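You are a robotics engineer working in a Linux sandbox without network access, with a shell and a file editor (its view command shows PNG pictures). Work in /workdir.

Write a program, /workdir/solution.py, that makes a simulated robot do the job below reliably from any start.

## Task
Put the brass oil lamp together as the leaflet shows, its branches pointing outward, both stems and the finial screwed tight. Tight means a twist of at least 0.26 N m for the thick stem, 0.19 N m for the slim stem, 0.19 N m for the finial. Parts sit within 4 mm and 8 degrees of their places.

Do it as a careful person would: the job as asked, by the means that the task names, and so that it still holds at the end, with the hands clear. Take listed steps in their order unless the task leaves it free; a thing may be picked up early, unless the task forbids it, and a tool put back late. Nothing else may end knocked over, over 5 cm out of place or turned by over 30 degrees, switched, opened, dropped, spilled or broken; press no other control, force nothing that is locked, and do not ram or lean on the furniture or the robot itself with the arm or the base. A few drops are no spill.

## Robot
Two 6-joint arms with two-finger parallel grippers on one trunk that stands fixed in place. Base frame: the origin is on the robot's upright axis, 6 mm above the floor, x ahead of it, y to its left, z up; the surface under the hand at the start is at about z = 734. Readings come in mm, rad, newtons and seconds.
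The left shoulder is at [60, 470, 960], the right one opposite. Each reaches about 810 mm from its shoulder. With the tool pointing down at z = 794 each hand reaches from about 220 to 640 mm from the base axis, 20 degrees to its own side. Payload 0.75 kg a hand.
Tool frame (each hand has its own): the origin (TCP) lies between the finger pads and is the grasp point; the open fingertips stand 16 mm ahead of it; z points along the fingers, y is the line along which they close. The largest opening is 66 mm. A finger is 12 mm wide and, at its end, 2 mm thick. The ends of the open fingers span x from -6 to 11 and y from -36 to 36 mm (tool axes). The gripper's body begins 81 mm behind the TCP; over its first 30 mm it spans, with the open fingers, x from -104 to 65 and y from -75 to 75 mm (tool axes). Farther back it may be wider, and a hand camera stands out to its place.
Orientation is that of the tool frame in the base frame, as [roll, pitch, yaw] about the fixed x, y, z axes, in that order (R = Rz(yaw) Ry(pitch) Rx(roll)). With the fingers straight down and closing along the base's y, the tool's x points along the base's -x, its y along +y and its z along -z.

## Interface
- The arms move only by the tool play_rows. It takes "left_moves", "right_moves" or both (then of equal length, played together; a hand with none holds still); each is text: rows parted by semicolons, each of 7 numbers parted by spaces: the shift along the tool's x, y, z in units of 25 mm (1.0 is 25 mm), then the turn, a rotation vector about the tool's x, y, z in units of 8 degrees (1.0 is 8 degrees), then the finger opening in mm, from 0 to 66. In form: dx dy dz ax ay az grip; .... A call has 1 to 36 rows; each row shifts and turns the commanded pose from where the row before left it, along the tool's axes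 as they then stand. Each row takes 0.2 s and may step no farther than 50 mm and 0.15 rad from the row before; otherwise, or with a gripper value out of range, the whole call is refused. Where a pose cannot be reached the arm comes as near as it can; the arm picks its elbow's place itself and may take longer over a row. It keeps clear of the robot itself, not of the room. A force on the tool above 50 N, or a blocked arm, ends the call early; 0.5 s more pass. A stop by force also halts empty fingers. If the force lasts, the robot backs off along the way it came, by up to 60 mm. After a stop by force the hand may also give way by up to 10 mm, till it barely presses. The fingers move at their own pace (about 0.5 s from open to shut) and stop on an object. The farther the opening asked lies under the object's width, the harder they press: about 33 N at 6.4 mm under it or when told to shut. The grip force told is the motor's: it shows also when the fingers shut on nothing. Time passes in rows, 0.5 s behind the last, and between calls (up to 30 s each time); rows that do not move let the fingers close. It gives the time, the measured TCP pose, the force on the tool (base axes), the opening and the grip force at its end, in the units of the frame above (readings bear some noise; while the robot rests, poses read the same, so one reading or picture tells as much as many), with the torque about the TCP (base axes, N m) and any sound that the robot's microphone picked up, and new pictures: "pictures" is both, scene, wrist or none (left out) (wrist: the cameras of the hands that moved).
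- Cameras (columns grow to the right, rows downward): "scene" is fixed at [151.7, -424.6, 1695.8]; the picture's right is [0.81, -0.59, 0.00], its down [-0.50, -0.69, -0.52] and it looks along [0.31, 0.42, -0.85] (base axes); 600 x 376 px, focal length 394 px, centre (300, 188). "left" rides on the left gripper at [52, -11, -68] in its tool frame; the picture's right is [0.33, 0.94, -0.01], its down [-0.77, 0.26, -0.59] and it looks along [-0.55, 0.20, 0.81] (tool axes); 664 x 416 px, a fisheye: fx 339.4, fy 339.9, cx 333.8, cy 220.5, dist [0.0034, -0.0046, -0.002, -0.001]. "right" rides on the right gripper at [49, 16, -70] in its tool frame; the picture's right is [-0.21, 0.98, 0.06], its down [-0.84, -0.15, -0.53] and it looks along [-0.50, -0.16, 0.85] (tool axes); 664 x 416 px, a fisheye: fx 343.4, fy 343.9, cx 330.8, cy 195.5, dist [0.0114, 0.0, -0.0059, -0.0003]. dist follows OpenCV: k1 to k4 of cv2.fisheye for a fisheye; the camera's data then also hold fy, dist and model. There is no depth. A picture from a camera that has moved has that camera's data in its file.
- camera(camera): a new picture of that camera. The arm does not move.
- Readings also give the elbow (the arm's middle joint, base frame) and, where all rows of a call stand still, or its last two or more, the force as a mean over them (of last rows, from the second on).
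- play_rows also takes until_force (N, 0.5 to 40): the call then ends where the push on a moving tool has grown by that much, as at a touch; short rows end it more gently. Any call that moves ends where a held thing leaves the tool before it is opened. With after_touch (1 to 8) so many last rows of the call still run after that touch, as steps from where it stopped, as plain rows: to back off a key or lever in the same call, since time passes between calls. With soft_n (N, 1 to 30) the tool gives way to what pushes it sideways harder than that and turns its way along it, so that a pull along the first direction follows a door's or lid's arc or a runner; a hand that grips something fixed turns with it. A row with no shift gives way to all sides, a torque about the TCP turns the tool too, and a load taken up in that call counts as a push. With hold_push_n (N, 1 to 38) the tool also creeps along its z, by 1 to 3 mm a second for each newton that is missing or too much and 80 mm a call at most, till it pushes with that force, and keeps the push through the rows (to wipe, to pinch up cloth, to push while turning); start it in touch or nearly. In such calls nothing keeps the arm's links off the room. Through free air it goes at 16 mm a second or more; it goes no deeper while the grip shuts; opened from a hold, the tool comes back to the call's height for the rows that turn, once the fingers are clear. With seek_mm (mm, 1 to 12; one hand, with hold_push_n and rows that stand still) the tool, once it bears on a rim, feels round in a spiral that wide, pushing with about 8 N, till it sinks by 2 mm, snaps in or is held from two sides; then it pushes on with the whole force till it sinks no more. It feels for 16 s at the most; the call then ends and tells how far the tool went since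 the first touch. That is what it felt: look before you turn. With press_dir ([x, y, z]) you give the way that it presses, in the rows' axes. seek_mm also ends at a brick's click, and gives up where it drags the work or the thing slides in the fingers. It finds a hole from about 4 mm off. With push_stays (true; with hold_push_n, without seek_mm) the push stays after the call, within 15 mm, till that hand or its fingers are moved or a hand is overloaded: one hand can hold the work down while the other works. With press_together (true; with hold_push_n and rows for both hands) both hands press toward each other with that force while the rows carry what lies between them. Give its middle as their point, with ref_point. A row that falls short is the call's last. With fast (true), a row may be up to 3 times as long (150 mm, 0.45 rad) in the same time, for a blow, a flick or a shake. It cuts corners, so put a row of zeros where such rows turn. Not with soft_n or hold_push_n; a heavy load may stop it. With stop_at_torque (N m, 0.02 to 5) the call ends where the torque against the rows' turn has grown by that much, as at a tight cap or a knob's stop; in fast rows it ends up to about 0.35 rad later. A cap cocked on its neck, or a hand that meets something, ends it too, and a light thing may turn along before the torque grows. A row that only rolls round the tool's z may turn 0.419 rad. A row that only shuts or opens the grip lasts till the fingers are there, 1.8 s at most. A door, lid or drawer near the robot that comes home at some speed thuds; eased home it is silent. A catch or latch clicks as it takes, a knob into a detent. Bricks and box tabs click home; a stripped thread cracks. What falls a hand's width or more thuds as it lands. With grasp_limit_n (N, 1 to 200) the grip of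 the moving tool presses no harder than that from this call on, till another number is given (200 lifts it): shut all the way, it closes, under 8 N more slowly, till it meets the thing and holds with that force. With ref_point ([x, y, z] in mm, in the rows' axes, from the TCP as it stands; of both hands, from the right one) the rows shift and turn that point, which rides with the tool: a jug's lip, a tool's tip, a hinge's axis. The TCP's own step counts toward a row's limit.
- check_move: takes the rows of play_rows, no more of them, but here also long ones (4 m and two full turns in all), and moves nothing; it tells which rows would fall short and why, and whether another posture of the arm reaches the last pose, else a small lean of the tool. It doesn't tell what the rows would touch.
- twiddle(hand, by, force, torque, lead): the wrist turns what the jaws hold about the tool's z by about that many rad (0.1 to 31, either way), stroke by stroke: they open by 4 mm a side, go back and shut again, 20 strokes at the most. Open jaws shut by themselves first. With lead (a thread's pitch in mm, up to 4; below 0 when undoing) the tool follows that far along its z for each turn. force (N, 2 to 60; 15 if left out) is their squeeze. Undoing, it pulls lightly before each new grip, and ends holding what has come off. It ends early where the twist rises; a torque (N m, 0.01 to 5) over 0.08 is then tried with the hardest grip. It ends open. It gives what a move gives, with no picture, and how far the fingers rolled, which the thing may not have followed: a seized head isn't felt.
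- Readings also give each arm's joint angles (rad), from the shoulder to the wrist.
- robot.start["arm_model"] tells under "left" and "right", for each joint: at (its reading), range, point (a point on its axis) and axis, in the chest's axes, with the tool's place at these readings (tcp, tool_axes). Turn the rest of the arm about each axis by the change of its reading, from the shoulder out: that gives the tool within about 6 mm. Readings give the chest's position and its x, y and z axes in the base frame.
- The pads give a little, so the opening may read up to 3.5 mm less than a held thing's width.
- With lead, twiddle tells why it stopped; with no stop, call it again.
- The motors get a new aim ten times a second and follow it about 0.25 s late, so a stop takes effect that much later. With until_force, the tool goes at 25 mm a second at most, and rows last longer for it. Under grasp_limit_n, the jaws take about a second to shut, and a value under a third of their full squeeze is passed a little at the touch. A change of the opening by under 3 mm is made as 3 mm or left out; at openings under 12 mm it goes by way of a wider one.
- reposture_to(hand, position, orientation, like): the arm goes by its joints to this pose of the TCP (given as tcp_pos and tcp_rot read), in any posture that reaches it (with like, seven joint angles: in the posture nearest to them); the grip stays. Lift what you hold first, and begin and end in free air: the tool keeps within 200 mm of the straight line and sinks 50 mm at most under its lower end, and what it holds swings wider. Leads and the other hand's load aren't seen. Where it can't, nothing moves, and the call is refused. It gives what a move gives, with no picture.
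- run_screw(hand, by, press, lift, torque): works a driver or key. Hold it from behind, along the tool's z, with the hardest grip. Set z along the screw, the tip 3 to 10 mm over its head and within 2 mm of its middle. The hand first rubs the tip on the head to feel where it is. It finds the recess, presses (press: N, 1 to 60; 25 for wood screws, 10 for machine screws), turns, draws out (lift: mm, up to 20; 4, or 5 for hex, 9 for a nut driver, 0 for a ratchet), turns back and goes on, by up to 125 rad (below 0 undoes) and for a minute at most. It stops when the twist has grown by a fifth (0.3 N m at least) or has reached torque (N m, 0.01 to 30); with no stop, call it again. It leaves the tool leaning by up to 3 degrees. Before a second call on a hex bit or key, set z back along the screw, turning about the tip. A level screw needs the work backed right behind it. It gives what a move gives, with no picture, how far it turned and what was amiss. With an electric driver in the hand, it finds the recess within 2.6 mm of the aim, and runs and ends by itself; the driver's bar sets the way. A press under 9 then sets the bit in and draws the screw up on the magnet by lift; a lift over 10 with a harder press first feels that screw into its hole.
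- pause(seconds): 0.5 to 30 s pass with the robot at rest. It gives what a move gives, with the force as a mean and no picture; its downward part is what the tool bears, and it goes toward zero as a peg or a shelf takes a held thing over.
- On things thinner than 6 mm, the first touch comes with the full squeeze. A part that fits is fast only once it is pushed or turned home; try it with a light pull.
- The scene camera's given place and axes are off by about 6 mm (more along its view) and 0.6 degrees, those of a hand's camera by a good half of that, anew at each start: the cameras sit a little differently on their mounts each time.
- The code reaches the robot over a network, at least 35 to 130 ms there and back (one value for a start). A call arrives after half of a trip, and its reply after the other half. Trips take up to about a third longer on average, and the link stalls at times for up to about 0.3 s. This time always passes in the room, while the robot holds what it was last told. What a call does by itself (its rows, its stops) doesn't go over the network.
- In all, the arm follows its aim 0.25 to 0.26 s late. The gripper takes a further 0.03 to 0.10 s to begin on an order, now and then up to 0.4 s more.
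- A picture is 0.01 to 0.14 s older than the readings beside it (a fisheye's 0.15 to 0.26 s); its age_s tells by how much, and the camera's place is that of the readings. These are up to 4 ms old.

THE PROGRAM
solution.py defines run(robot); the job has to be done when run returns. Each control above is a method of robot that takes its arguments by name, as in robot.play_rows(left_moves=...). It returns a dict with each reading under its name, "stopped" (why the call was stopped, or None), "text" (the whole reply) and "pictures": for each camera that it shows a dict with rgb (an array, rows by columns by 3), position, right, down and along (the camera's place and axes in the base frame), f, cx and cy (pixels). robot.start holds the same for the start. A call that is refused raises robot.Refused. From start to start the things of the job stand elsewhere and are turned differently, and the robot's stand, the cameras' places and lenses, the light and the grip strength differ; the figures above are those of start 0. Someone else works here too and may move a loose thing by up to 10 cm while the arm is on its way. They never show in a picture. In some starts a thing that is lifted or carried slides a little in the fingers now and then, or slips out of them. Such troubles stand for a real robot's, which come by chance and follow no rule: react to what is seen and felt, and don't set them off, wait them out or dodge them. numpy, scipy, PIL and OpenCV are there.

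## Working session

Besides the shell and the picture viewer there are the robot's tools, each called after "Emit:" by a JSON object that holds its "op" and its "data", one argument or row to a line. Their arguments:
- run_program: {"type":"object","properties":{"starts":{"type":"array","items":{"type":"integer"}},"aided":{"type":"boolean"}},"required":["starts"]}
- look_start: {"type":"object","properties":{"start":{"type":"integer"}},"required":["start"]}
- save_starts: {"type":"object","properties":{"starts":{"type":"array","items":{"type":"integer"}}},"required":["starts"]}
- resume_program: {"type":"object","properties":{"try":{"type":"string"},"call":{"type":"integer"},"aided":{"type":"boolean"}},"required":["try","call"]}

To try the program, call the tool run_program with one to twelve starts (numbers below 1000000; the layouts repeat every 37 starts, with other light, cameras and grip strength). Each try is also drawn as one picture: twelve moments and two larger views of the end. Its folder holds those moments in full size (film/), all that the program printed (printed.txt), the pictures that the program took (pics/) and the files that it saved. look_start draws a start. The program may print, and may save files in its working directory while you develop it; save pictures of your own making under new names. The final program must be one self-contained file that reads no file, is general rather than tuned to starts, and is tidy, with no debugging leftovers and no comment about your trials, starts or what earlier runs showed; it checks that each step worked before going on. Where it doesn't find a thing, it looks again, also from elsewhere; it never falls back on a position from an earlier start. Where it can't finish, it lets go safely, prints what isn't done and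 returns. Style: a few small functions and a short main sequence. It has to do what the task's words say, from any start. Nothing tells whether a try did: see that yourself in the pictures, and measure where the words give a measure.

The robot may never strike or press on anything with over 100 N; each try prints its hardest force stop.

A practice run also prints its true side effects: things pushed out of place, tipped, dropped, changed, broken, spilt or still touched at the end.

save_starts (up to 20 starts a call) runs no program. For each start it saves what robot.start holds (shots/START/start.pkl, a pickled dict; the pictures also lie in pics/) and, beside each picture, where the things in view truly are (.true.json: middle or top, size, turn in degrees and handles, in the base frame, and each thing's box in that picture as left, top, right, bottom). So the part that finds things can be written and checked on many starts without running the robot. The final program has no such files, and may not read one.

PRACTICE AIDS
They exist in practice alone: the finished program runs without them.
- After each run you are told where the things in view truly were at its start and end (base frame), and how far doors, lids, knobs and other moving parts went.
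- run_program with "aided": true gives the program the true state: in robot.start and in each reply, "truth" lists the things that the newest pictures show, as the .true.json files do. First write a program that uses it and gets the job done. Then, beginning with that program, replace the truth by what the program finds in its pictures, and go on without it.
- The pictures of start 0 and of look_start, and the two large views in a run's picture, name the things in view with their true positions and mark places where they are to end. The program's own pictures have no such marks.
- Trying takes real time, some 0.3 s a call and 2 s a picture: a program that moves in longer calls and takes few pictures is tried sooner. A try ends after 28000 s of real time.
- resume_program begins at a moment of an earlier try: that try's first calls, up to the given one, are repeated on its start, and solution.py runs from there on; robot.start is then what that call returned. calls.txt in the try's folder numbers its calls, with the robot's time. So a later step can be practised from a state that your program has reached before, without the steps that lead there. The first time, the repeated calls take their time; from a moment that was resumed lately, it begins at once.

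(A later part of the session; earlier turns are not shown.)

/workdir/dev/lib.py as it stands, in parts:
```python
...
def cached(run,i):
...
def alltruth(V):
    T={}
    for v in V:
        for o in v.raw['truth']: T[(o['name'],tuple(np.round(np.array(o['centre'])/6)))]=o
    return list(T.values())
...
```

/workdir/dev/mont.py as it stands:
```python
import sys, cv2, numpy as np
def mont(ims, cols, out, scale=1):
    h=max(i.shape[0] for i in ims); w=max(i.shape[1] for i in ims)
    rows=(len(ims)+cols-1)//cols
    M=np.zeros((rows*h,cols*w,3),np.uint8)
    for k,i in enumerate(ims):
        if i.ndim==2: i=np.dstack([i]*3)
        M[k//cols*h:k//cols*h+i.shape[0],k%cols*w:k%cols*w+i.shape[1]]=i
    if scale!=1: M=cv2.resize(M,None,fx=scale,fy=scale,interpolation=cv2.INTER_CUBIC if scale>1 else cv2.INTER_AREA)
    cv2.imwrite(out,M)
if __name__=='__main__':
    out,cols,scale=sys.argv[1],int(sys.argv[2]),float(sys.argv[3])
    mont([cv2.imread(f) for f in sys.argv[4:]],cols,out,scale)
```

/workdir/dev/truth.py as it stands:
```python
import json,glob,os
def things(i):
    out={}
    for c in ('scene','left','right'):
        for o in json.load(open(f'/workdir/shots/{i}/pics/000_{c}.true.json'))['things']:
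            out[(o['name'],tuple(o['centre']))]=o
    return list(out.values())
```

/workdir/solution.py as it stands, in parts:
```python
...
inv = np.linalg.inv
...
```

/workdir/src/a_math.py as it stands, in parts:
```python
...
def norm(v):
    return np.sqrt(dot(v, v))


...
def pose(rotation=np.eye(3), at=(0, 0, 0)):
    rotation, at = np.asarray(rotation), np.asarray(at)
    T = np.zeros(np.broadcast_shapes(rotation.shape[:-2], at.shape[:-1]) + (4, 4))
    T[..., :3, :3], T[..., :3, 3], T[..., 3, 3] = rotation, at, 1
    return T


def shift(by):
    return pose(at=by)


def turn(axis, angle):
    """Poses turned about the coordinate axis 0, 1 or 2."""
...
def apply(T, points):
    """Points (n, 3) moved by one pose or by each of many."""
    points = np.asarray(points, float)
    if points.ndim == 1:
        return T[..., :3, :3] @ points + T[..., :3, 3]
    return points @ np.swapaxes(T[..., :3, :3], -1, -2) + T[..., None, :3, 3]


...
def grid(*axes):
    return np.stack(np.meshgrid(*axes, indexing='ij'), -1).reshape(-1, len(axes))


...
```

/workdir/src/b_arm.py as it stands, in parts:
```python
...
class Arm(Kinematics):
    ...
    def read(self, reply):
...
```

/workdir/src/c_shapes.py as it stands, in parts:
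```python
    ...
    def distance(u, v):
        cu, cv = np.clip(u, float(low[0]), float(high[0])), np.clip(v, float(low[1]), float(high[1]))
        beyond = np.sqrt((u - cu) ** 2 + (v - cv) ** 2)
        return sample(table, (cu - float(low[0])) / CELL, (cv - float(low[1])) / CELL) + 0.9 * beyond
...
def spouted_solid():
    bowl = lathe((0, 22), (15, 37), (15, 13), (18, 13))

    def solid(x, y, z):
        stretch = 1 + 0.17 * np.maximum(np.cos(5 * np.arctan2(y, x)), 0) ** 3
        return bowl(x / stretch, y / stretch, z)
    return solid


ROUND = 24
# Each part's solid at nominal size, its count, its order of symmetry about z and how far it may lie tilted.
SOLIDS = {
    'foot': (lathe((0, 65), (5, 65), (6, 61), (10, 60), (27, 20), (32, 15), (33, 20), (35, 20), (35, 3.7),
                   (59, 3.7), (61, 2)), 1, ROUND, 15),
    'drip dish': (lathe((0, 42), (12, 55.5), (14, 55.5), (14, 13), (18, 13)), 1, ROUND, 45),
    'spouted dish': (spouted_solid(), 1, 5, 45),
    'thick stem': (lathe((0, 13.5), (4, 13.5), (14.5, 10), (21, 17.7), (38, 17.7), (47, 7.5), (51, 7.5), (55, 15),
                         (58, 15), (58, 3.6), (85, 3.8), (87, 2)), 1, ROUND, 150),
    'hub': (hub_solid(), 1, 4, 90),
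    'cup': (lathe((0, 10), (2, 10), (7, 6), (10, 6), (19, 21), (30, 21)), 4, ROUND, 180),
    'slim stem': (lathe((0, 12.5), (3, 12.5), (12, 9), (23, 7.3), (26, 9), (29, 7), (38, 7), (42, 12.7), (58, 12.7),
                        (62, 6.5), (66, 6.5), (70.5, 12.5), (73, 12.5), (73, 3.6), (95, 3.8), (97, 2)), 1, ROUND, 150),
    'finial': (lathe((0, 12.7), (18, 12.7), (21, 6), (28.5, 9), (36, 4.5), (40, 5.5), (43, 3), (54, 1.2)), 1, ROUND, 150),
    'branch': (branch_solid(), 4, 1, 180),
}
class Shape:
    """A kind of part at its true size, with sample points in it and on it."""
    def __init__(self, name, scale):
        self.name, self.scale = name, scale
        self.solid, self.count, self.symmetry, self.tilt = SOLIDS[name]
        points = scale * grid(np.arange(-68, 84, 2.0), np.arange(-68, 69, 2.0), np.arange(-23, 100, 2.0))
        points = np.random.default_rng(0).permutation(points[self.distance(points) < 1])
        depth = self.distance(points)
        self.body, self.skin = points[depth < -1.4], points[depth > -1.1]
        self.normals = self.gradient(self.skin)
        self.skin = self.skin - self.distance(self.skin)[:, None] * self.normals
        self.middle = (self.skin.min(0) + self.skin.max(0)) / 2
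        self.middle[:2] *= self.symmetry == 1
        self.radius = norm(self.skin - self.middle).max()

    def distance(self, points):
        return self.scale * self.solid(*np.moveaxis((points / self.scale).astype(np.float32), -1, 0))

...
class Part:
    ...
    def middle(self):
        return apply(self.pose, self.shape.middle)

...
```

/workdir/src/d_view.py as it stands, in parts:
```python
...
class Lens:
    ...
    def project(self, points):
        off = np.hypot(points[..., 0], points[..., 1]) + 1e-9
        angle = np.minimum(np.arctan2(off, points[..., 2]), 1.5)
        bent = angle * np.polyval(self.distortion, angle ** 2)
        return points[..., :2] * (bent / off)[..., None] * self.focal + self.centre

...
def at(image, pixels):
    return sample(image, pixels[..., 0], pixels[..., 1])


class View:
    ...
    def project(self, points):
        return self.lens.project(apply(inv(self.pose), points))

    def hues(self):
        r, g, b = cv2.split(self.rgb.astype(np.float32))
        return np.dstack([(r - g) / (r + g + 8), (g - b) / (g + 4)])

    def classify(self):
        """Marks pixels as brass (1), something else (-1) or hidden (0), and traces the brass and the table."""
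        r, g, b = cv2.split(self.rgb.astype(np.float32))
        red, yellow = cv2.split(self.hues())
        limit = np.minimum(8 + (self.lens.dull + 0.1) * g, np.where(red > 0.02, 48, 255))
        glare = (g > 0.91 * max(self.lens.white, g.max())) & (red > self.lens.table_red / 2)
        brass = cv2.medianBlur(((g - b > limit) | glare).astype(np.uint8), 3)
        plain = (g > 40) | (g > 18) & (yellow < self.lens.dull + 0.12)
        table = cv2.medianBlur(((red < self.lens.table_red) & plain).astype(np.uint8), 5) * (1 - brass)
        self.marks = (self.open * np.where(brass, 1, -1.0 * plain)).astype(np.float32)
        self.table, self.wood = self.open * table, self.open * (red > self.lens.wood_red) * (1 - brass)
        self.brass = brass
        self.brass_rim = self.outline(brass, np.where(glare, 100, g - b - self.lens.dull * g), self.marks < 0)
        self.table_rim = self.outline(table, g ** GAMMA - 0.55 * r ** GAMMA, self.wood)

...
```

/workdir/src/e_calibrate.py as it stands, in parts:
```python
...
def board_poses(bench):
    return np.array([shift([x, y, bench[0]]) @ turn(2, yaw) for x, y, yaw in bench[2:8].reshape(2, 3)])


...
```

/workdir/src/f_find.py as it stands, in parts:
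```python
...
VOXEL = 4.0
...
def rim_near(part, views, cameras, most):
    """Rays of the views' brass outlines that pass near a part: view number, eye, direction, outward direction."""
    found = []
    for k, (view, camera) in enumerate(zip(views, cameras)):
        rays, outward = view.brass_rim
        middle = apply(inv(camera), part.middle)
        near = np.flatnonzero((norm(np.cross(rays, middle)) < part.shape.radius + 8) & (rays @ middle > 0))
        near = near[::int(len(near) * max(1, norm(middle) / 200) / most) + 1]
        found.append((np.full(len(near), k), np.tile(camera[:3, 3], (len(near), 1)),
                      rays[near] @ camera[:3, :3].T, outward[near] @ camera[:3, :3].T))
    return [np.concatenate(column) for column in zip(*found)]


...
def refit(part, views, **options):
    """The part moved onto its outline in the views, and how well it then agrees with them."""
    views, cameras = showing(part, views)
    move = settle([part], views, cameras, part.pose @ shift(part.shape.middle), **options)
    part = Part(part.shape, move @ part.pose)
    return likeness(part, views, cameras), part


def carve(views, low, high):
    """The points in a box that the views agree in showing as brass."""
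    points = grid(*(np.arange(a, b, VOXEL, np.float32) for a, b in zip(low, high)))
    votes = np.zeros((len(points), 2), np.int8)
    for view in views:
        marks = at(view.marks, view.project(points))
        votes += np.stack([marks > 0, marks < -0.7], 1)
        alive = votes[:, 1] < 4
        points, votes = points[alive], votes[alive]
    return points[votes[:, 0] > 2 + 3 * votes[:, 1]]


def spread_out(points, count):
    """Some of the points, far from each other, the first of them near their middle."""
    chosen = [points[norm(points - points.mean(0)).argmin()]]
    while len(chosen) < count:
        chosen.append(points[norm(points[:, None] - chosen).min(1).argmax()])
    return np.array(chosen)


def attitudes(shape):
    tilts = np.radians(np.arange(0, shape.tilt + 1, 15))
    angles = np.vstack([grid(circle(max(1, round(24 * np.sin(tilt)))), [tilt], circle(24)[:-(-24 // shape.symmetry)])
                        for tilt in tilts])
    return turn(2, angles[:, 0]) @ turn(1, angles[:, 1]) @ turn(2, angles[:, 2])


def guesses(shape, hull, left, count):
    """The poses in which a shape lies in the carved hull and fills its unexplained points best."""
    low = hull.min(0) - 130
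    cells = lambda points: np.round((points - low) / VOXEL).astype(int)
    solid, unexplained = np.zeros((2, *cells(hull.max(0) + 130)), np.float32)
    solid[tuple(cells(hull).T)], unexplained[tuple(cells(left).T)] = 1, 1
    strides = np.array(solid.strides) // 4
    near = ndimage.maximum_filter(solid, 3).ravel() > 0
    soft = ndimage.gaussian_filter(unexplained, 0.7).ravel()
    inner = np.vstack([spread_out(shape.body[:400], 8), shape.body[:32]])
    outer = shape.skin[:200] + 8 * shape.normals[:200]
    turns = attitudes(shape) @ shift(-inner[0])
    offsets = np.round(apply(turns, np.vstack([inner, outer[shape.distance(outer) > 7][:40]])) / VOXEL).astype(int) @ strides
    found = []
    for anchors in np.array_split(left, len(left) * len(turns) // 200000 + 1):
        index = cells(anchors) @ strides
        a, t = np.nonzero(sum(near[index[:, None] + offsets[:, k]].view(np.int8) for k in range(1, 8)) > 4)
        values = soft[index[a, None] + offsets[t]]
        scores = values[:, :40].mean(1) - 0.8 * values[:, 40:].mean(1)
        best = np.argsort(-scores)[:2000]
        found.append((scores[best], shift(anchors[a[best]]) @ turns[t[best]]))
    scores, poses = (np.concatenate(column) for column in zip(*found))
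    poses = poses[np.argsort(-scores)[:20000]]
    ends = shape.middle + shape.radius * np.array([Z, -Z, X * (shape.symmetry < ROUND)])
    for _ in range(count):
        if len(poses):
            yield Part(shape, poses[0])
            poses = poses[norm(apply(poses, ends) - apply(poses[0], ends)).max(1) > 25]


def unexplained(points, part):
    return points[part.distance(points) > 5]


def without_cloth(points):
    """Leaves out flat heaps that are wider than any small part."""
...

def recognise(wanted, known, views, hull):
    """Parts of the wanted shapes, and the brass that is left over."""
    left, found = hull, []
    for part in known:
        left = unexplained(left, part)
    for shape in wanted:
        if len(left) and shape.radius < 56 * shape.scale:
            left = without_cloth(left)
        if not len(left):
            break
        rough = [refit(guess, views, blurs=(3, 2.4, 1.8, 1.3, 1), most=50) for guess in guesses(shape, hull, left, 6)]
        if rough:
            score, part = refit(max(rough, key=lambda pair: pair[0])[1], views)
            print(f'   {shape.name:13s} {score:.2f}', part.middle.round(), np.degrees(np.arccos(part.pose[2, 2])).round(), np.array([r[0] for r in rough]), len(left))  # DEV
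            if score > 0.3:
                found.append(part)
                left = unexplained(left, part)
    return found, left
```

View /workdir/tmp/m.png

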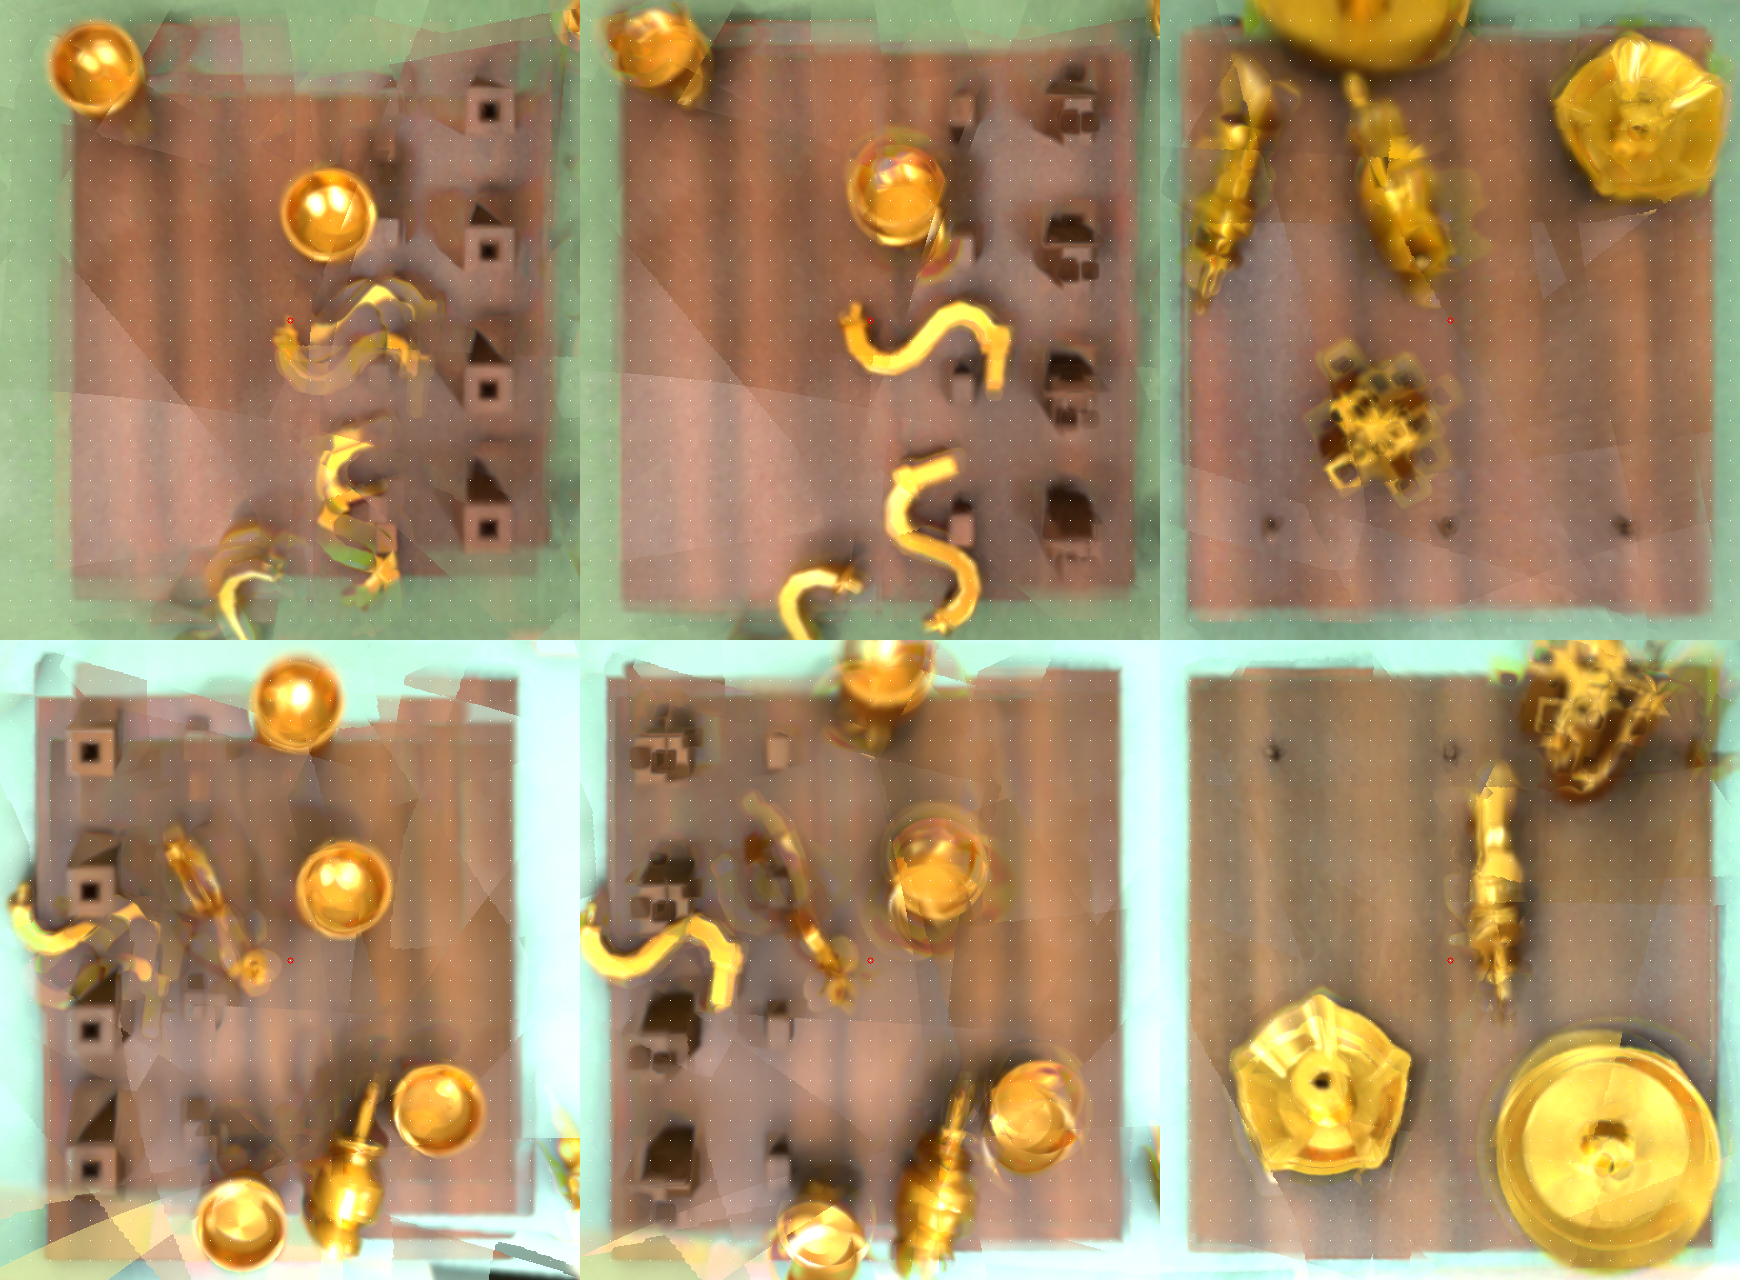

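```bash
cd /workdir && cat > src/g_world.py <<'E'
# ---------------------------------------------------------------- what stands around

# Boxes on the boards: x, y and half the size along x, y, and the height of the top.
BLOCKS = [(x, *rest) for x in (-105, -35, 35, 105) for rest in ((-100, 11, 11, 40), (-46, 8, 5, 25))]
PEGS = [(-105, y, 2.5, 2.5, 21) for y in (-90, 0, 90)]


def box_distance(points, half):
    beyond = np.abs(points) - half
    return norm(np.maximum(beyond, 0)) + np.minimum(beyond.max(-1), 0)


def darkness(views, spots):
    """How much darker the views show spots than what lies right around them."""
    points = spots[:, None] + 7.5 * np.array([0 * X, X, Y, -X, -Y])
    found = []
    for view in views:
        pixels = view.project(points)
        light = at(view.rgb[..., 0].astype(np.float32), pixels)[at(view.open, pixels).all(1)] + 5
        found.extend(np.log(light[:, 1:].mean(1) / light[:, 0]) if norm(view.eye - spots.mean(0)) < 400 else [])
    return np.median(found)


class World:
    """The table, the boards with their blocks and pegs, and the parts."""

    def __init__(self, bench, views):
        self.height, self.scale = bench[:2]
        self.shapes = {name: Shape(name, self.scale) for name in SOLIDS}
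        self.parts, self.clutter = [], np.zeros((0, 3))
        ways = [board @ turn(2, yaw) for board in board_poses(bench) for yaw in (0, np.pi)]
        spots = lambda boxes, z: self.scale * np.array([(x, y, z) for x, y, *_ in boxes])
        blocked = np.argmax([darkness(views, apply(T, spots(BLOCKS[::2], 40))) for T in ways])
        self.stem_board = max(ways[:2] if blocked > 1 else ways[2:], key=lambda T: darkness(views, apply(T, spots(PEGS, 15))))
        self.boxes = [(T @ shift(self.scale * np.array([x, y, 0])), self.scale * np.array(half))
                      for T, boxes in ((ways[blocked], BLOCKS), (self.stem_board, PEGS)) for x, y, *half in boxes + [(0, 0, *BOARD)]]

    def ground_distance(self, points):
        gaps = points[..., 2] - self.height
        low = gaps < 110
        for T, half in self.boxes:
            gaps[low] = np.minimum(gaps[low], box_distance(apply(inv(T), points[low]), half))
        return gaps

    def screen(self, view):
        """Takes the blocks' places in a view as hidden, since a part may lie behind them."""
        mask = np.ones_like(view.open)
        for T, half in self.boxes[:len(BLOCKS)]:
            view.cover(mask, apply(T, grid([-half[0], half[0]], [-half[1], half[1]], [14, half[2]])))
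        view.classify(mask)
E
python3 - <<'E'
s=open('src/d_view.py').read()
s=s.replace("def classify(self):","def classify(self, unscreened=1):").replace("-1.0 * plain))","-1.0 * plain * unscreened))")
s=s.replace("    def hues(self):",'''    def cover(self, mask, corners):
        if (apply(inv(self.pose), corners)[:, 2] > 10).all():
            cv2.fillConvexPoly(mask, cv2.convexHull(self.project(corners).round().astype(np.int32)), 0)

    def hues(self):''')
open('src/d_view.py','w').write(s)
s=open('src/c_shapes.py').read()
s=s.replace("and how far it may lie tilted.","and the tilts at which it usually rests.")
s=s.replace("(10, 60), (27, 20), (32, 15), (33, 20), (35, 20), (35, 3.7)","(8, 60), (24, 21), (30, 15), (31, 20), (34, 20), (34, 3.7)")
s=s.replace("ROUND, 15)","ROUND, [0])").replace(", 45),",", [0]),").replace("(87, 2)), 1, ROUND, 150","(87, 2)), 1, ROUND, [0, 90]").replace("(97, 2)), 1, ROUND, 150","(97, 2)), 1, ROUND, [0, 90]").replace("ROUND, 150","ROUND, [0, 100]").replace("4, 90)","4, [0])").replace("ROUND, 180","ROUND, [0, 62]").replace("4, 1, 180","4, 1, [0, 90]")
s=s.replace("self.symmetry, self.tilt =","self.symmetry, self.tilts =")
s=s.replace("(0, 42), (12, 55.5), (14, 55.5)","(0, 40), (12, 55), (14, 55)").replace("(0, 22), (15, 37), (15, 13)","(0, 22), (15, 37), (15, 13)").replace("** 3\n","** 4\n")
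open('src/c_shapes.py','w').write(s)
s=open('src/f_find.py').read()
s=s.replace('''def attitudes(shape):
    tilts = np.radians(np.arange(0, shape.tilt + 1, 15))
''','''def attitudes(shape, tilts):
''').replace("for tilt in tilts])","for tilt in np.radians(tilts)])")
s=s.replace("def guesses(shape, hull, left, count):","def guesses(world, shape, tilts, hull, left, count):").replace("attitudes(shape) @","attitudes(shape, tilts) @")
s=s.replace('''        found.append((scores[best], shift(anchors[a[best]]) @ turns[t[best]]))
''','''        afloat = np.abs(world.ground_distance(anchors[a[best]] + lowest[t[best]]))
        found.append((scores[best] - 0.015 * afloat, shift(anchors[a[best]]) @ turns[t[best]]))
''').replace('''    found = []
    for anchors''','''    lowest = np.array([points[points[:, 2].argmin()] for points in apply(turns, shape.skin[:200])])
    found = []
    for anchors''')
a=s.index('def recognise')
s=s[:a]+'''def recognise(world, wanted, views, low, high):
    """Adds those of the wanted shapes to the world that lie in a box, and gives the brass that is left over."""
    left = carve(views, [*low, world.height + 2], [*high, world.height + 115])
    hull = left = left[world.ground_distance(left) > 0]
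    for part in world.parts:
        left = unexplained(left, part)
    for usual, enough in (True, 0.6), (False, 0.35):
        for shape in list(wanted):
            free = without_cloth(left) if len(left) and shape.name not in ('foot', 'drip dish') else left
            if not len(free):
                continue
            tilts = shape.tilts if usual else range(0, 181, 15)
            rough = [refit(guess, views, blurs=(3, 2.4, 1.8, 1.3, 1), most=50)
                     for guess in guesses(world, shape, tilts, hull, free, 8 if usual else 16)]
            score, part = refit(max(rough, key=lambda pair: pair[0])[1], views) if rough else (0, None)
            if part: print(f'   {shape.name:13s} {score:.2f}', part.middle.round(), np.degrees(np.arccos(part.pose[2, 2])).round(), np.array([r[0] for r in rough]), len(free))  # DEV
            if score > enough:
                wanted.remove(shape)
                world.parts.append(part)
                left = unexplained(left, part)
    return left
'''
open('src/f_find.py','w').write(s)
E
cat > tmp/a.py <<'E'
import sys; sys.path.insert(0,'dev')
from lib import *
for i in map(int,sys.argv[1:]):
    A,V,bench=cached(20,i); t=time.time()
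    W=World(bench,V); S=W.shapes
    for v in V: W.screen(v)
    left=recognise(W,[s for s in S.values() for _ in range(s.count)],V,[200,-720],[800,720]); found=W.parts
    print(i,len(found),len(left),'%.1f'%(time.time()-t),'stem',W.stem_board[:2,[0,3]].ravel(),'blocks',W.boxes[8][0][:2,[0,3]].ravel())
    pickle.dump([(p.name,p.pose) for p in found],open(f'tmp/parts_{i}.pkl','wb'))
    for o in alltruth(V):
        n=[n for n in S if n.split()[0] in o['name'] and 'board' not in o['name']]
        if n and not any(p.name==n[0] and norm(p.middle-o['centre'])<13 and abs(np.degrees(np.arccos(p.pose[2,2]))-o['tilt'])<8 for p in found): print('  MISSED',o['name'],o['centre'],o['tilt'])
E
python3 tmp/a.py 0 5
```

```text
   foot          0.91 [489.  21. 766.] 1.0 [ 0.91 -0.7  -0.01  0.01  0.57 -0.08  0.05  0.08] 47366
   drip dish     0.72 [570. 451. 758.] 0.0 [ 0.75  0.73  0.28 -0.25 -0.82 -0.64  0.11 -0.15] 42835
   spouted dish  0.29 [574. 329. 760.] 9.0 [-0.26 -0.34  0.02 -0.01  0.01 -0.36 -0.05  0.3 ] 12410
   thick stem    -0.17 [ 610. -194.  762.] 110.0 [-0.44 -0.49 -0.35 -0.39 -0.33 -0.37 -0.41 -0.4 ] 12410
   hub           0.71 [426. 497. 760.] 1.0 [ 0.53  0.58 -0.1  -0.33 -0.32 -0.16  0.23 -0.38] 12410
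   cup           0.67 [ 362. -232.  765.] 3.0 [0.04 0.23 0.15 0.01 0.39 0.37 0.68 0.3 ] 11786
   cup           0.48 [ 454. -204.  770.] 72.0 [0.04 0.11 0.05 0.43 0.47 0.31 0.13 0.16] 11227
   cup           0.48 [ 454. -204.  770.] 72.0 [0.04 0.11 0.05 0.43 0.47 0.31 0.13 0.16] 11227
   cup           0.48 [ 454. -204.  770.] 72.0 [0.04 0.11 0.05 0.43 0.47 0.31 0.13 0.16] 11227
   slim stem     0.78 [446. 349. 761.] 90.0 [ 0.76 -0.4  -0.42 -0.46 -0.28 -0.25 -0.21  0.44] 11227
   finial        0.81 [405. 275. 759.] 98.0 [-0.16  0.78 -0.22 -0.23 -0.03 -0.35 -0.03  0.06] 10616
   branch        0.91 [ 589. -303.  755.] 92.0 [ 0.68  0.72  0.48  0.9   0.63 -0.32  0.77  0.41] 10282
   branch        0.78 [ 503. -424.  741.] 90.0 [ 0.69  0.72  0.48  0.14  0.77  0.41 -0.39  0.04] 9961
   branch        0.73 [ 489. -288.  755.] 87.0 [ 0.68  0.74  0.48  0.14 -0.35  0.04 -0.45  0.42] 9766
   branch        0.68 [ 364. -288.  752.] 78.0 [ 0.68 -0.32  0.04 -0.44  0.42 -0.12 -0.03  0.14] 9433
   spouted dish  0.50 [514. -16. 749.] 134.0 [ 0.51  0.53  0.49 -0.33  0.61  0.31 -0.11  0.17  0.16 -0.13  0.18  0.48 -0.37 -0.11 -0.22  0.06] 9192
   thick stem    0.51 [306. 403. 765.] 91.0 [-0.42  0.55 -0.11  0.03 -0.4  -0.18 -0.01 -0.19  0.04 -0.18 -0.43 -0.4  -0.02 -0.41  0.4  -0.47] 8782
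   cup           0.86 [ 593. -181.  763.] 3.0 [ 0.13 -0.09  0.76  0.05  0.29  0.61  0.27  0.46  0.88  0.89  0.57  0.34 -0.09  0.3   0.4   0.48] 7915
   cup           0.84 [ 528. -144.  764.] 2.0 [ 0.09  0.75  0.24  0.37  0.61  0.34  0.88  0.32 -0.09  0.3   0.4   0.48 -0.04  0.17  0.31  0.07] 7210
   cup           0.77 [ 454. -211.  764.] 1.0 [ 0.16  0.74  0.24  0.27  0.33 -0.04 -0.11  0.09  0.18 -0.04  0.21  0.24 -0.13 -0.08  0.14  0.08] 6515
0 15 33327 12.2 stem [  1.   446.77  -0.05 379.6 ] blocks [   1.    503.52    0.09 -250.7 ]
  MISSED spouted oil dish [569.0, 333.0, 757.0] 0
   foot          0.90 [514. -41. 769.] 1.0 [ 0.9   0.89  0.01  0.09  0.02  0.89  0.81 -0.05] 48762
   drip dish     0.72 [ 404. -423.  761.] 0.0 [ 0.72  0.52 -0.09  0.09  0.07 -0.01  0.23  0.13] 44261
   spouted dish  0.39 [ 421. -272.  763.] 4.0 [-0.65 -0.11  0.15  0.16  0.32  0.31  0.47 -0.08] 15829
   thick stem    0.49 [332. 271. 770.] 89.0 [ 0.52 -0.34  0.17 -0.42 -0.29 -0.43 -0.5  -0.48] 15829
   hub           0.56 [ 627. -392.  764.] 1.0 [ 0.46 -0.3   0.18 -0.13 -0.09 -0.04 -0.02 -0.16] 15829
   cup           0.75 [567. 351. 767.] 3.0 [-0.15  0.02  0.37  0.28  0.18  0.73  0.17  0.11] 15829
   cup           0.60 [373. 236. 769.] 4.0 [-0.15  0.35  0.34  0.18  0.06  0.61 -0.2  -0.11] 15276
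   cup           0.60 [373. 236. 769.] 4.0 [-0.15  0.35  0.34  0.18  0.06  0.61 -0.2  -0.11] 15276
   cup           0.60 [373. 236. 769.] 4.0 [-0.15  0.35  0.34  0.18  0.06  0.61 -0.2  -0.11] 15276
   slim stem     0.82 [ 520. -356.  765.] 90.0 [ 0.82 -0.31 -0.42 -0.53 -0.55 -0.41 -0.43 -0.13] 15276
   finial        0.65 [344. 137. 749.] 100.0 [-0.42  0.05 -0.23 -0.07  0.18  0.14 -0.1   0.65] 14744
   branch        0.73 [452. 371. 770.] 8.0 [ 0.74 -0.11 -0.8  -0.25  0.06 -0.23 -0.08 -0.3 ] 14486
   branch        0.22 [552. -43. 767.] 88.0 [-0.11 -0.82 -0.25  0.06 -0.23 -0.07 -0.32 -0.16] 14232
   branch        0.22 [552. -43. 767.] 88.0 [-0.11 -0.82 -0.25  0.06 -0.23 -0.07 -0.32 -0.16] 14232
   branch        0.22 [552. -43. 767.] 88.0 [-0.11 -0.82 -0.25  0.06 -0.23 -0.07 -0.32 -0.16] 14232
   spouted dish  0.63 [559. -39. 752.] 132.0 [-0.01 -0.07 -0.5   0.67  0.42 -0.44  0.58  0.36 -0.55 -0.03 -0.22 -0.01  0.14  0.49 -0.16 -0.39] 14232
   thick stem    0.14 [304. 272. 767.] 101.0 [ 0.09 -0.35 -0.44 -0.19 -0.3  -0.67 -0.25  0.14 -0.09 -0.44 -0.09 -0.35 -0.29 -0.19 -0.55 -0.35] 13919
   hub           0.12 [ 608. -390.  767.] 10.0 [-0.29 -0.35 -0.04 -0.07 -0.17 -0.28 -0.02 -0.16 -0.2  -0.31 -0.32 -0.02  0.02  0.04 -0.41 -0.27] 13919
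   cup           0.59 [372. 235. 768.] 1.0 [ 0.29 -0.1  -0.08  0.15  0.26 -0.34  0.42  0.56  0.33  0.11 -0.01 -0.01 -0.25 -0.29  0.03  0.21] 13919
   cup           0.77 [476. 308. 770.] 9.0 [-0.1   0.11  0.28 -0.34  0.42  0.06  0.15 -0.01 -0.25  0.16 -0.13  0.75  0.12  0.37 -0.14  0.18] 13296
   cup           0.28 [293. 327. 767.] 4.0 [-0.14  0.11  0.26 -0.14  0.11 -0.05 -0.25 -0.13  0.16  0.18  0.11 -0.28 -0.14 -0.26 -0.06 -0.3 ] 12598
   branch        0.39 [ 666. -398.  766.] 5.0 [ 0.18 -0.21  0.32 -0.14 -0.11 -0.37 -0.04 -0.25 -0.34 -0.42 -0.37 -0.56 -0.5  -0.6  -0.1  -0.25] 12598
   branch        0.25 [ 599. -419.  779.] 175.0 [ 0.24 -0.12 -0.62 -0.07 -0.21 -0.37 -0.28 -0.52 -0.56 -0.5  -0.57 -0.1  -0.31 -0.25 -0.18 -0.17] 12301
   branch        0.25 [ 599. -419.  779.] 175.0 [ 0.24 -0.12 -0.62 -0.07 -0.21 -0.37 -0.28 -0.52 -0.56 -0.5  -0.57 -0.1  -0.31 -0.25 -0.18 -0.17] 12301
5 10 37788 27.0 stem [  -1.    495.56   -0.08 -333.73] blocks [ -0.98 434.69  -0.19 327.68]
  MISSED lamp hub [630.0, -386.0, 763.0] 0
  MISSED spouted oil dish [421.0, -269.0, 760.0] 0
  MISSED oil cup [475.0, 312.0, 767.0] 0
  MISSED lamp branch [412.0, 444.0, 755.0] 90
  MISSED lamp branch [602.0, -411.0, 769.0] 8
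  MISSED oil cup [290.0, 329.0, 767.0] 0
  MISSED thick stem [333.0, 275.0, 769.0] 90
```

```bash
cd /workdir && python3 - <<'E'
s=open('src/f_find.py').read()
s=s.replace('''"""The points in a box that the views agree in showing as brass."""''','''"""The points in a box that the views show as brass: x, y, z and how well the views agree."""''')
s=s.replace("    return points[votes[:, 0] > 2 + 3 * votes[:, 1]]","    return np.c_[points, 0.55 ** votes[:, 1]][votes[:, 0] > 1 + 2 * votes[:, 1]]")
s=s.replace("low = hull.min(0) - 130","low = hull[:, :3].min(0) - 130").replace("np.round((points - low) / VOXEL)","np.round((points[..., :3] - low) / VOXEL)").replace("= 1, 1\n","= 1, left[:, 3]\n")
s=s.replace("unexplained, 0.7)","unexplained, 0.5)").replace("inner = np.vstack([spread_out(shape.body[:400], 8), shape.body[:32]])","inner = spread_out(shape.body[:400], 40)")
s=s.replace("np.array_split(left, len","np.array_split(left[:, :3], len").replace("part.distance(points) > 5","part.distance(points[:, :3]) > 5").replace("world.ground_distance(left) > 0","world.ground_distance(left[:, :3]) > 0")
s=s.replace("part.shape.radius + 8","part.shape.radius + 10").replace("blurs=(3, 2.4, 1.8, 1.3, 1), most=50","blurs=(4, 3.5, 3, 2.4, 1.8, 1.3, 1), most=50")
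s=s.replace("            score, part = refit(max","            rough = [(score, part) for score, part in rough if world.has_room(part)]\n            score, part = refit(max")
open('src/f_find.py','w').write(s)
s=open('src/g_world.py').read()
s=s.replace("    def screen(self","""    def has_room(self, part):
        points = apply(part.pose, part.shape.body[:100])
        gaps = [self.ground_distance(points)] + [other.distance(points) for other in self.parts]
        return np.mean(np.min(gaps, 0) < -1) < 0.2

    def screen(self""")
open('src/g_world.py','w').write(s)
E
python3 tmp/a.py 0 5 1 > tmp/o1 & python3 tmp/a.py 4 9 12 > tmp/o2; wait; cat tmp/o1 tmp/o2 | cut -c1-48 | awk '!s[$0]++' | pr -3 -t -w150
```

```text
   foot		 0.91 [489.  21. 766.] 1.0 [ 0.9    MISSED lamp branch [412.0, 444.0, 755.0] 90	      MISSED lamp branch [436.0, 297.0, 754.0] 90
   drip dish	 0.75 [570. 451. 758.] 0.0 [ 0.7    MISSED lamp branch [602.0, -411.0, 769.0] 8	      MISSED finial [392.0, -374.0, 777.0] 0
   spouted dish	 0.32 [574. 332. 760.] 9.0 [ 0.1    MISSED oil cup [290.0, 329.0, 767.0] 0	       foot	     0.91 [ 623. -130.	777.] 1.0 [
   thick stem	 0.38 [298. 375. 766.] 89.0 [-0.    MISSED slim stem [522.0, -351.0, 764.0] 90	       drip dish     0.90 [698. 245. 767.] 16.0 [ 0.
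   hub		 0.16 [570. 343. 765.] 7.0 [ 0.0    MISSED finial [343.0, 141.0, 749.0] 100	       spouted dish  0.32 [623.	 82. 772.] 9.0 [ 0.1
   cup		 0.26 [ 593. -175.  773.] 76.0 [     foot	   0.92 [561. -13. 776.] 1.0 [ 0.9     thick stem    0.73 [492. 240. 776.] 89.0 [-0.
   slim stem	 -0.01 [447. 348. 761.] 90.0 [-0     drip dish	   0.84 [513. 239. 769.] 0.0 [ 0.8     hub	     0.75 [496. 137. 772.] 1.0 [ 0.7
   finial	 0.25 [461. 339. 760.] 92.0 [-0.     spouted dish  0.53 [348. 299. 770.] 9.0 [ 0.1     cup	     0.75 [ 620. -400.	775.] 5.0 [
   branch	 0.91 [ 589. -303.  755.] 92.0 [     thick stem	   0.79 [444. 341. 776.] 89.0 [-0.     cup	     0.49 [ 550. -477.	772.] 46.0 [
   branch	 0.21 [575. 339. 762.] 100.0 [ 0     hub	   0.93 [644. 363. 770.] 2.0 [ 0.9     slim stem     -0.02 [632.  93. 770.] 96.0 [-0
   spouted dish	 0.69 [575. 328. 770.] 172.0 [ 0     cup	   0.49 [ 511. -242.  779.] 62.0 [     finial	     0.88 [536.	 78. 770.] 98.0 [ 0.
   thick stem	 0.53 [306. 403. 765.] 91.0 [-0.     slim stem	   0.49 [385. 375. 771.] 89.0 [ 0.     branch	     0.43 [ 657. -495.	767.] 94.0 [
   hub		 -0.03 [565. 354. 775.] 119.0 [-     finial	   0.45 [332. 207. 769.] 100.0 [-0     spouted dish  0.64 [622.	 80. 783.] 171.0 [0.
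   cup		 0.88 [ 593. -181.  763.] 3.0 [0     branch	   0.73 [ 613. -369.  765.] 84.0 [     cup	     0.63 [ 538. -477.	777.] 10.0 [
   cup		 0.86 [ 528. -144.  765.] 2.0 [	     branch	   0.05 [329. 299. 769.] 85.0 [-0.     cup	     0.58 [ 387. -553.	774.] 3.0 [
   cup		 0.74 [ 453. -212.  765.] 2.0 [0     spouted dish  0.54 [347. 300. 770.] 8.0 [ 0.4     cup	     0.77 [ 388. -455.	776.] 8.0 [
   cup		 0.67 [ 362. -232.  765.] 2.0 [	     cup	   0.42 [ 513. -244.  775.] 37.0 [     slim stem     -0.19 [408. 296. 771.] 74.0 [-0
   slim stem	 0.78 [446. 349. 761.] 90.0 [-0.     cup	   0.83 [ 524. -362.  776.] 2.0 [0     branch	     0.19 [621.	 77. 771.] 98.0 [-0.
   finial	 0.80 [405. 275. 759.] 98.0 [-0.     cup	   0.78 [ 622. -439.  774.] 5.0 [   9 11 24179 23.1 stem [  1.	 549.37	  0.09 166.1
   branch	 0.06 [588. 331. 761.] 92.0 [-0.     cup	   0.40 [ 387. -274.  788.] 127.0     MISSED spouted oil dish [630.0, 77.0, 767.0] 0
0 11 39772 32.8 stem [	1.   446.77  -0.05 379.6     slim stem	   0.50 [385. 375. 771.] 89.0 [ 0.    MISSED lamp branch [467.0, -408.0, 764.0] 90
  MISSED lamp hub [417.0, 498.0, 759.0] 0	     branch	   0.65 [ 457. -412.  766.] 92.0 [    MISSED lamp branch [492.0, -495.0, 786.0] 0
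  MISSED spouted oil dish [569.0, 333.0, 757.0]	     branch	   -0.29 [480. 208. 777.] 52.0 [-0    MISSED oil cup [538.0, -481.0, 773.0] 0
  MISSED lamp branch [359.0, -287.0, 752.0] 79	  1 13 52839 40.8 stem [  0.99 499.86  -0.12 275.4    MISSED lamp branch [525.0, -569.0, 772.0] 5
  MISSED lamp branch [484.0, -286.0, 753.0] 90	    MISSED oil cup [393.0, -267.0, 774.0] 0	      MISSED slim stem [414.0, 294.0, 771.0] 90
  MISSED lamp branch [498.0, -422.0, 741.0] 90	    MISSED lamp branch [444.0, -465.0, 776.0] 8	       foot	     0.78 [374.	 64. 760.] 2.0 [ 0.8
   foot		 0.90 [513. -41. 769.] 1.0 [ 0.9    MISSED oil cup [517.0, -249.0, 774.0] 0	       drip dish     0.80 [632. 374. 751.] 13.0 [ 0.
   drip dish	 0.70 [ 404. -423.  761.] 0.0 [0    MISSED lamp branch [381.0, -341.0, 764.0] 90       spouted dish  0.23 [562. 251. 755.] 8.0 [ 0.3
   spouted dish	 0.29 [ 416. -278.  764.] 10.0 [     foot	   0.86 [467.  25. 767.] 1.0 [ 0.8     thick stem    0.80 [534. 364. 761.] 89.0 [-0.
   thick stem	 0.53 [333. 271. 770.] 90.0 [ 0.     drip dish	   0.82 [ 594. -189.  760.] 0.0 [      hub	     0.83 [428. 377. 757.] 1.0 [ 0.1
   hub		 0.68 [ 627. -392.  764.] 1.0 [	     spouted dish  0.59 [ 609. -323.  762.] 5.0 [      cup	     0.54 [ 476. -306.	763.] 51.0 [
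   cup		 0.49 [477. 299. 772.] 56.0 [-0.     thick stem	   0.80 [ 398. -256.  767.] 89.0 [     slim stem     0.80 [534. 440. 757.] 90.0 [-0.
   slim stem	 -0.07 [ 410. -288.  762.] 90.0	     hub	   0.75 [ 476. -349.  763.] 1.0 [0     finial	     0.32 [553. 271. 756.] 108.0 [ 0
   finial	 0.69 [ 499. -359.  764.] 92.0 [     cup	   0.76 [560. 322. 765.] 4.0 [0.14     branch	     0.89 [ 414. -312.	752.] 91.0 [
   branch	 0.05 [ 415. -276.  765.] 85.0 [     cup	   0.80 [704. 362. 766.] 5.0 [0.13     branch	     0.29 [559. 241. 756.] 96.0 [ 0.
   spouted dish	 0.26 [ 421. -274.  763.] 2.0 [	     cup	   0.84 [ 529. -450.  755.] 63.0 [     spouted dish  0.66 [561. 251. 765.] 171.0 [ 0
   thick stem	 0.49 [333. 271. 769.] 90.0 [-0.     cup	   0.67 [435. 391. 766.] 3.0 [ 0.1     cup	     0.61 [ 554. -212.	767.] 128.0
   cup		 0.43 [474. 313. 786.] 136.0 [ 0     slim stem	   0.77 [510. 427. 762.] 89.0 [-0.     cup	     0.84 [ 559. -455.	749.] 3.0 [
   cup		 0.71 [567. 351. 767.] 3.0 [ 0.2     finial	   0.23 [ 583. -315.  767.] 93.0 [     cup	     0.68 [ 288. -438.	747.] 6.0 [
   cup		 0.60 [373. 236. 768.] 4.0 [ 0.3     branch	   0.06 [ 603. -327.  764.] 86.0 [     cup	     0.82 [ 476. -312.	760.] 4.0 [
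   cup		 0.27 [293. 327. 768.] 4.0 [ 0.0     spouted dish  0.63 [ 608. -327.  762.] 5.0 [0     finial	     0.72 [273. 243. 743.] 102.0 [ 0
   slim stem	 -0.14 [ 416. -260.  765.] 80.0	     finial	   0.12 [ 381. -375.  772.] 51.0 [  12 12 40612 19.9 stem [  1.	  476.25  -0.04 338.
   branch	 0.40 [ 666. -398.  766.] 5.0 [-     branch	   0.74 [701. 285. 757.] 88.0 [-0.    MISSED spouted oil dish [565.0, 251.0, 753.0]
   branch	 0.28 [ 598. -418.  778.] 175.0	     branch	   0.65 [485. 236. 756.] 91.0 [-0.    MISSED lamp branch [315.0, -306.0, 750.0] 90
5 9 50865 71.6 stem [  -1.    495.56   -0.08 -33     branch	   0.57 [636. 347. 758.] 95.0 [-0.    MISSED lamp branch [287.0, -232.0, 747.0] 98
  MISSED spouted oil dish [421.0, -269.0, 760.0]     branch	   -0.08 [ 587. -325.  785.] 127.0    MISSED lamp branch [431.0, -451.0, 739.0] 90
  MISSED lamp branch [450.0, 375.0, 769.0] 8	  4 13 36171 18.3 stem [   1.	 483.75	   0.08 -2    MISSED oil cup [556.0, -208.0, 758.0] 0
  MISSED oil cup [475.0, 312.0, 767.0] 0
```

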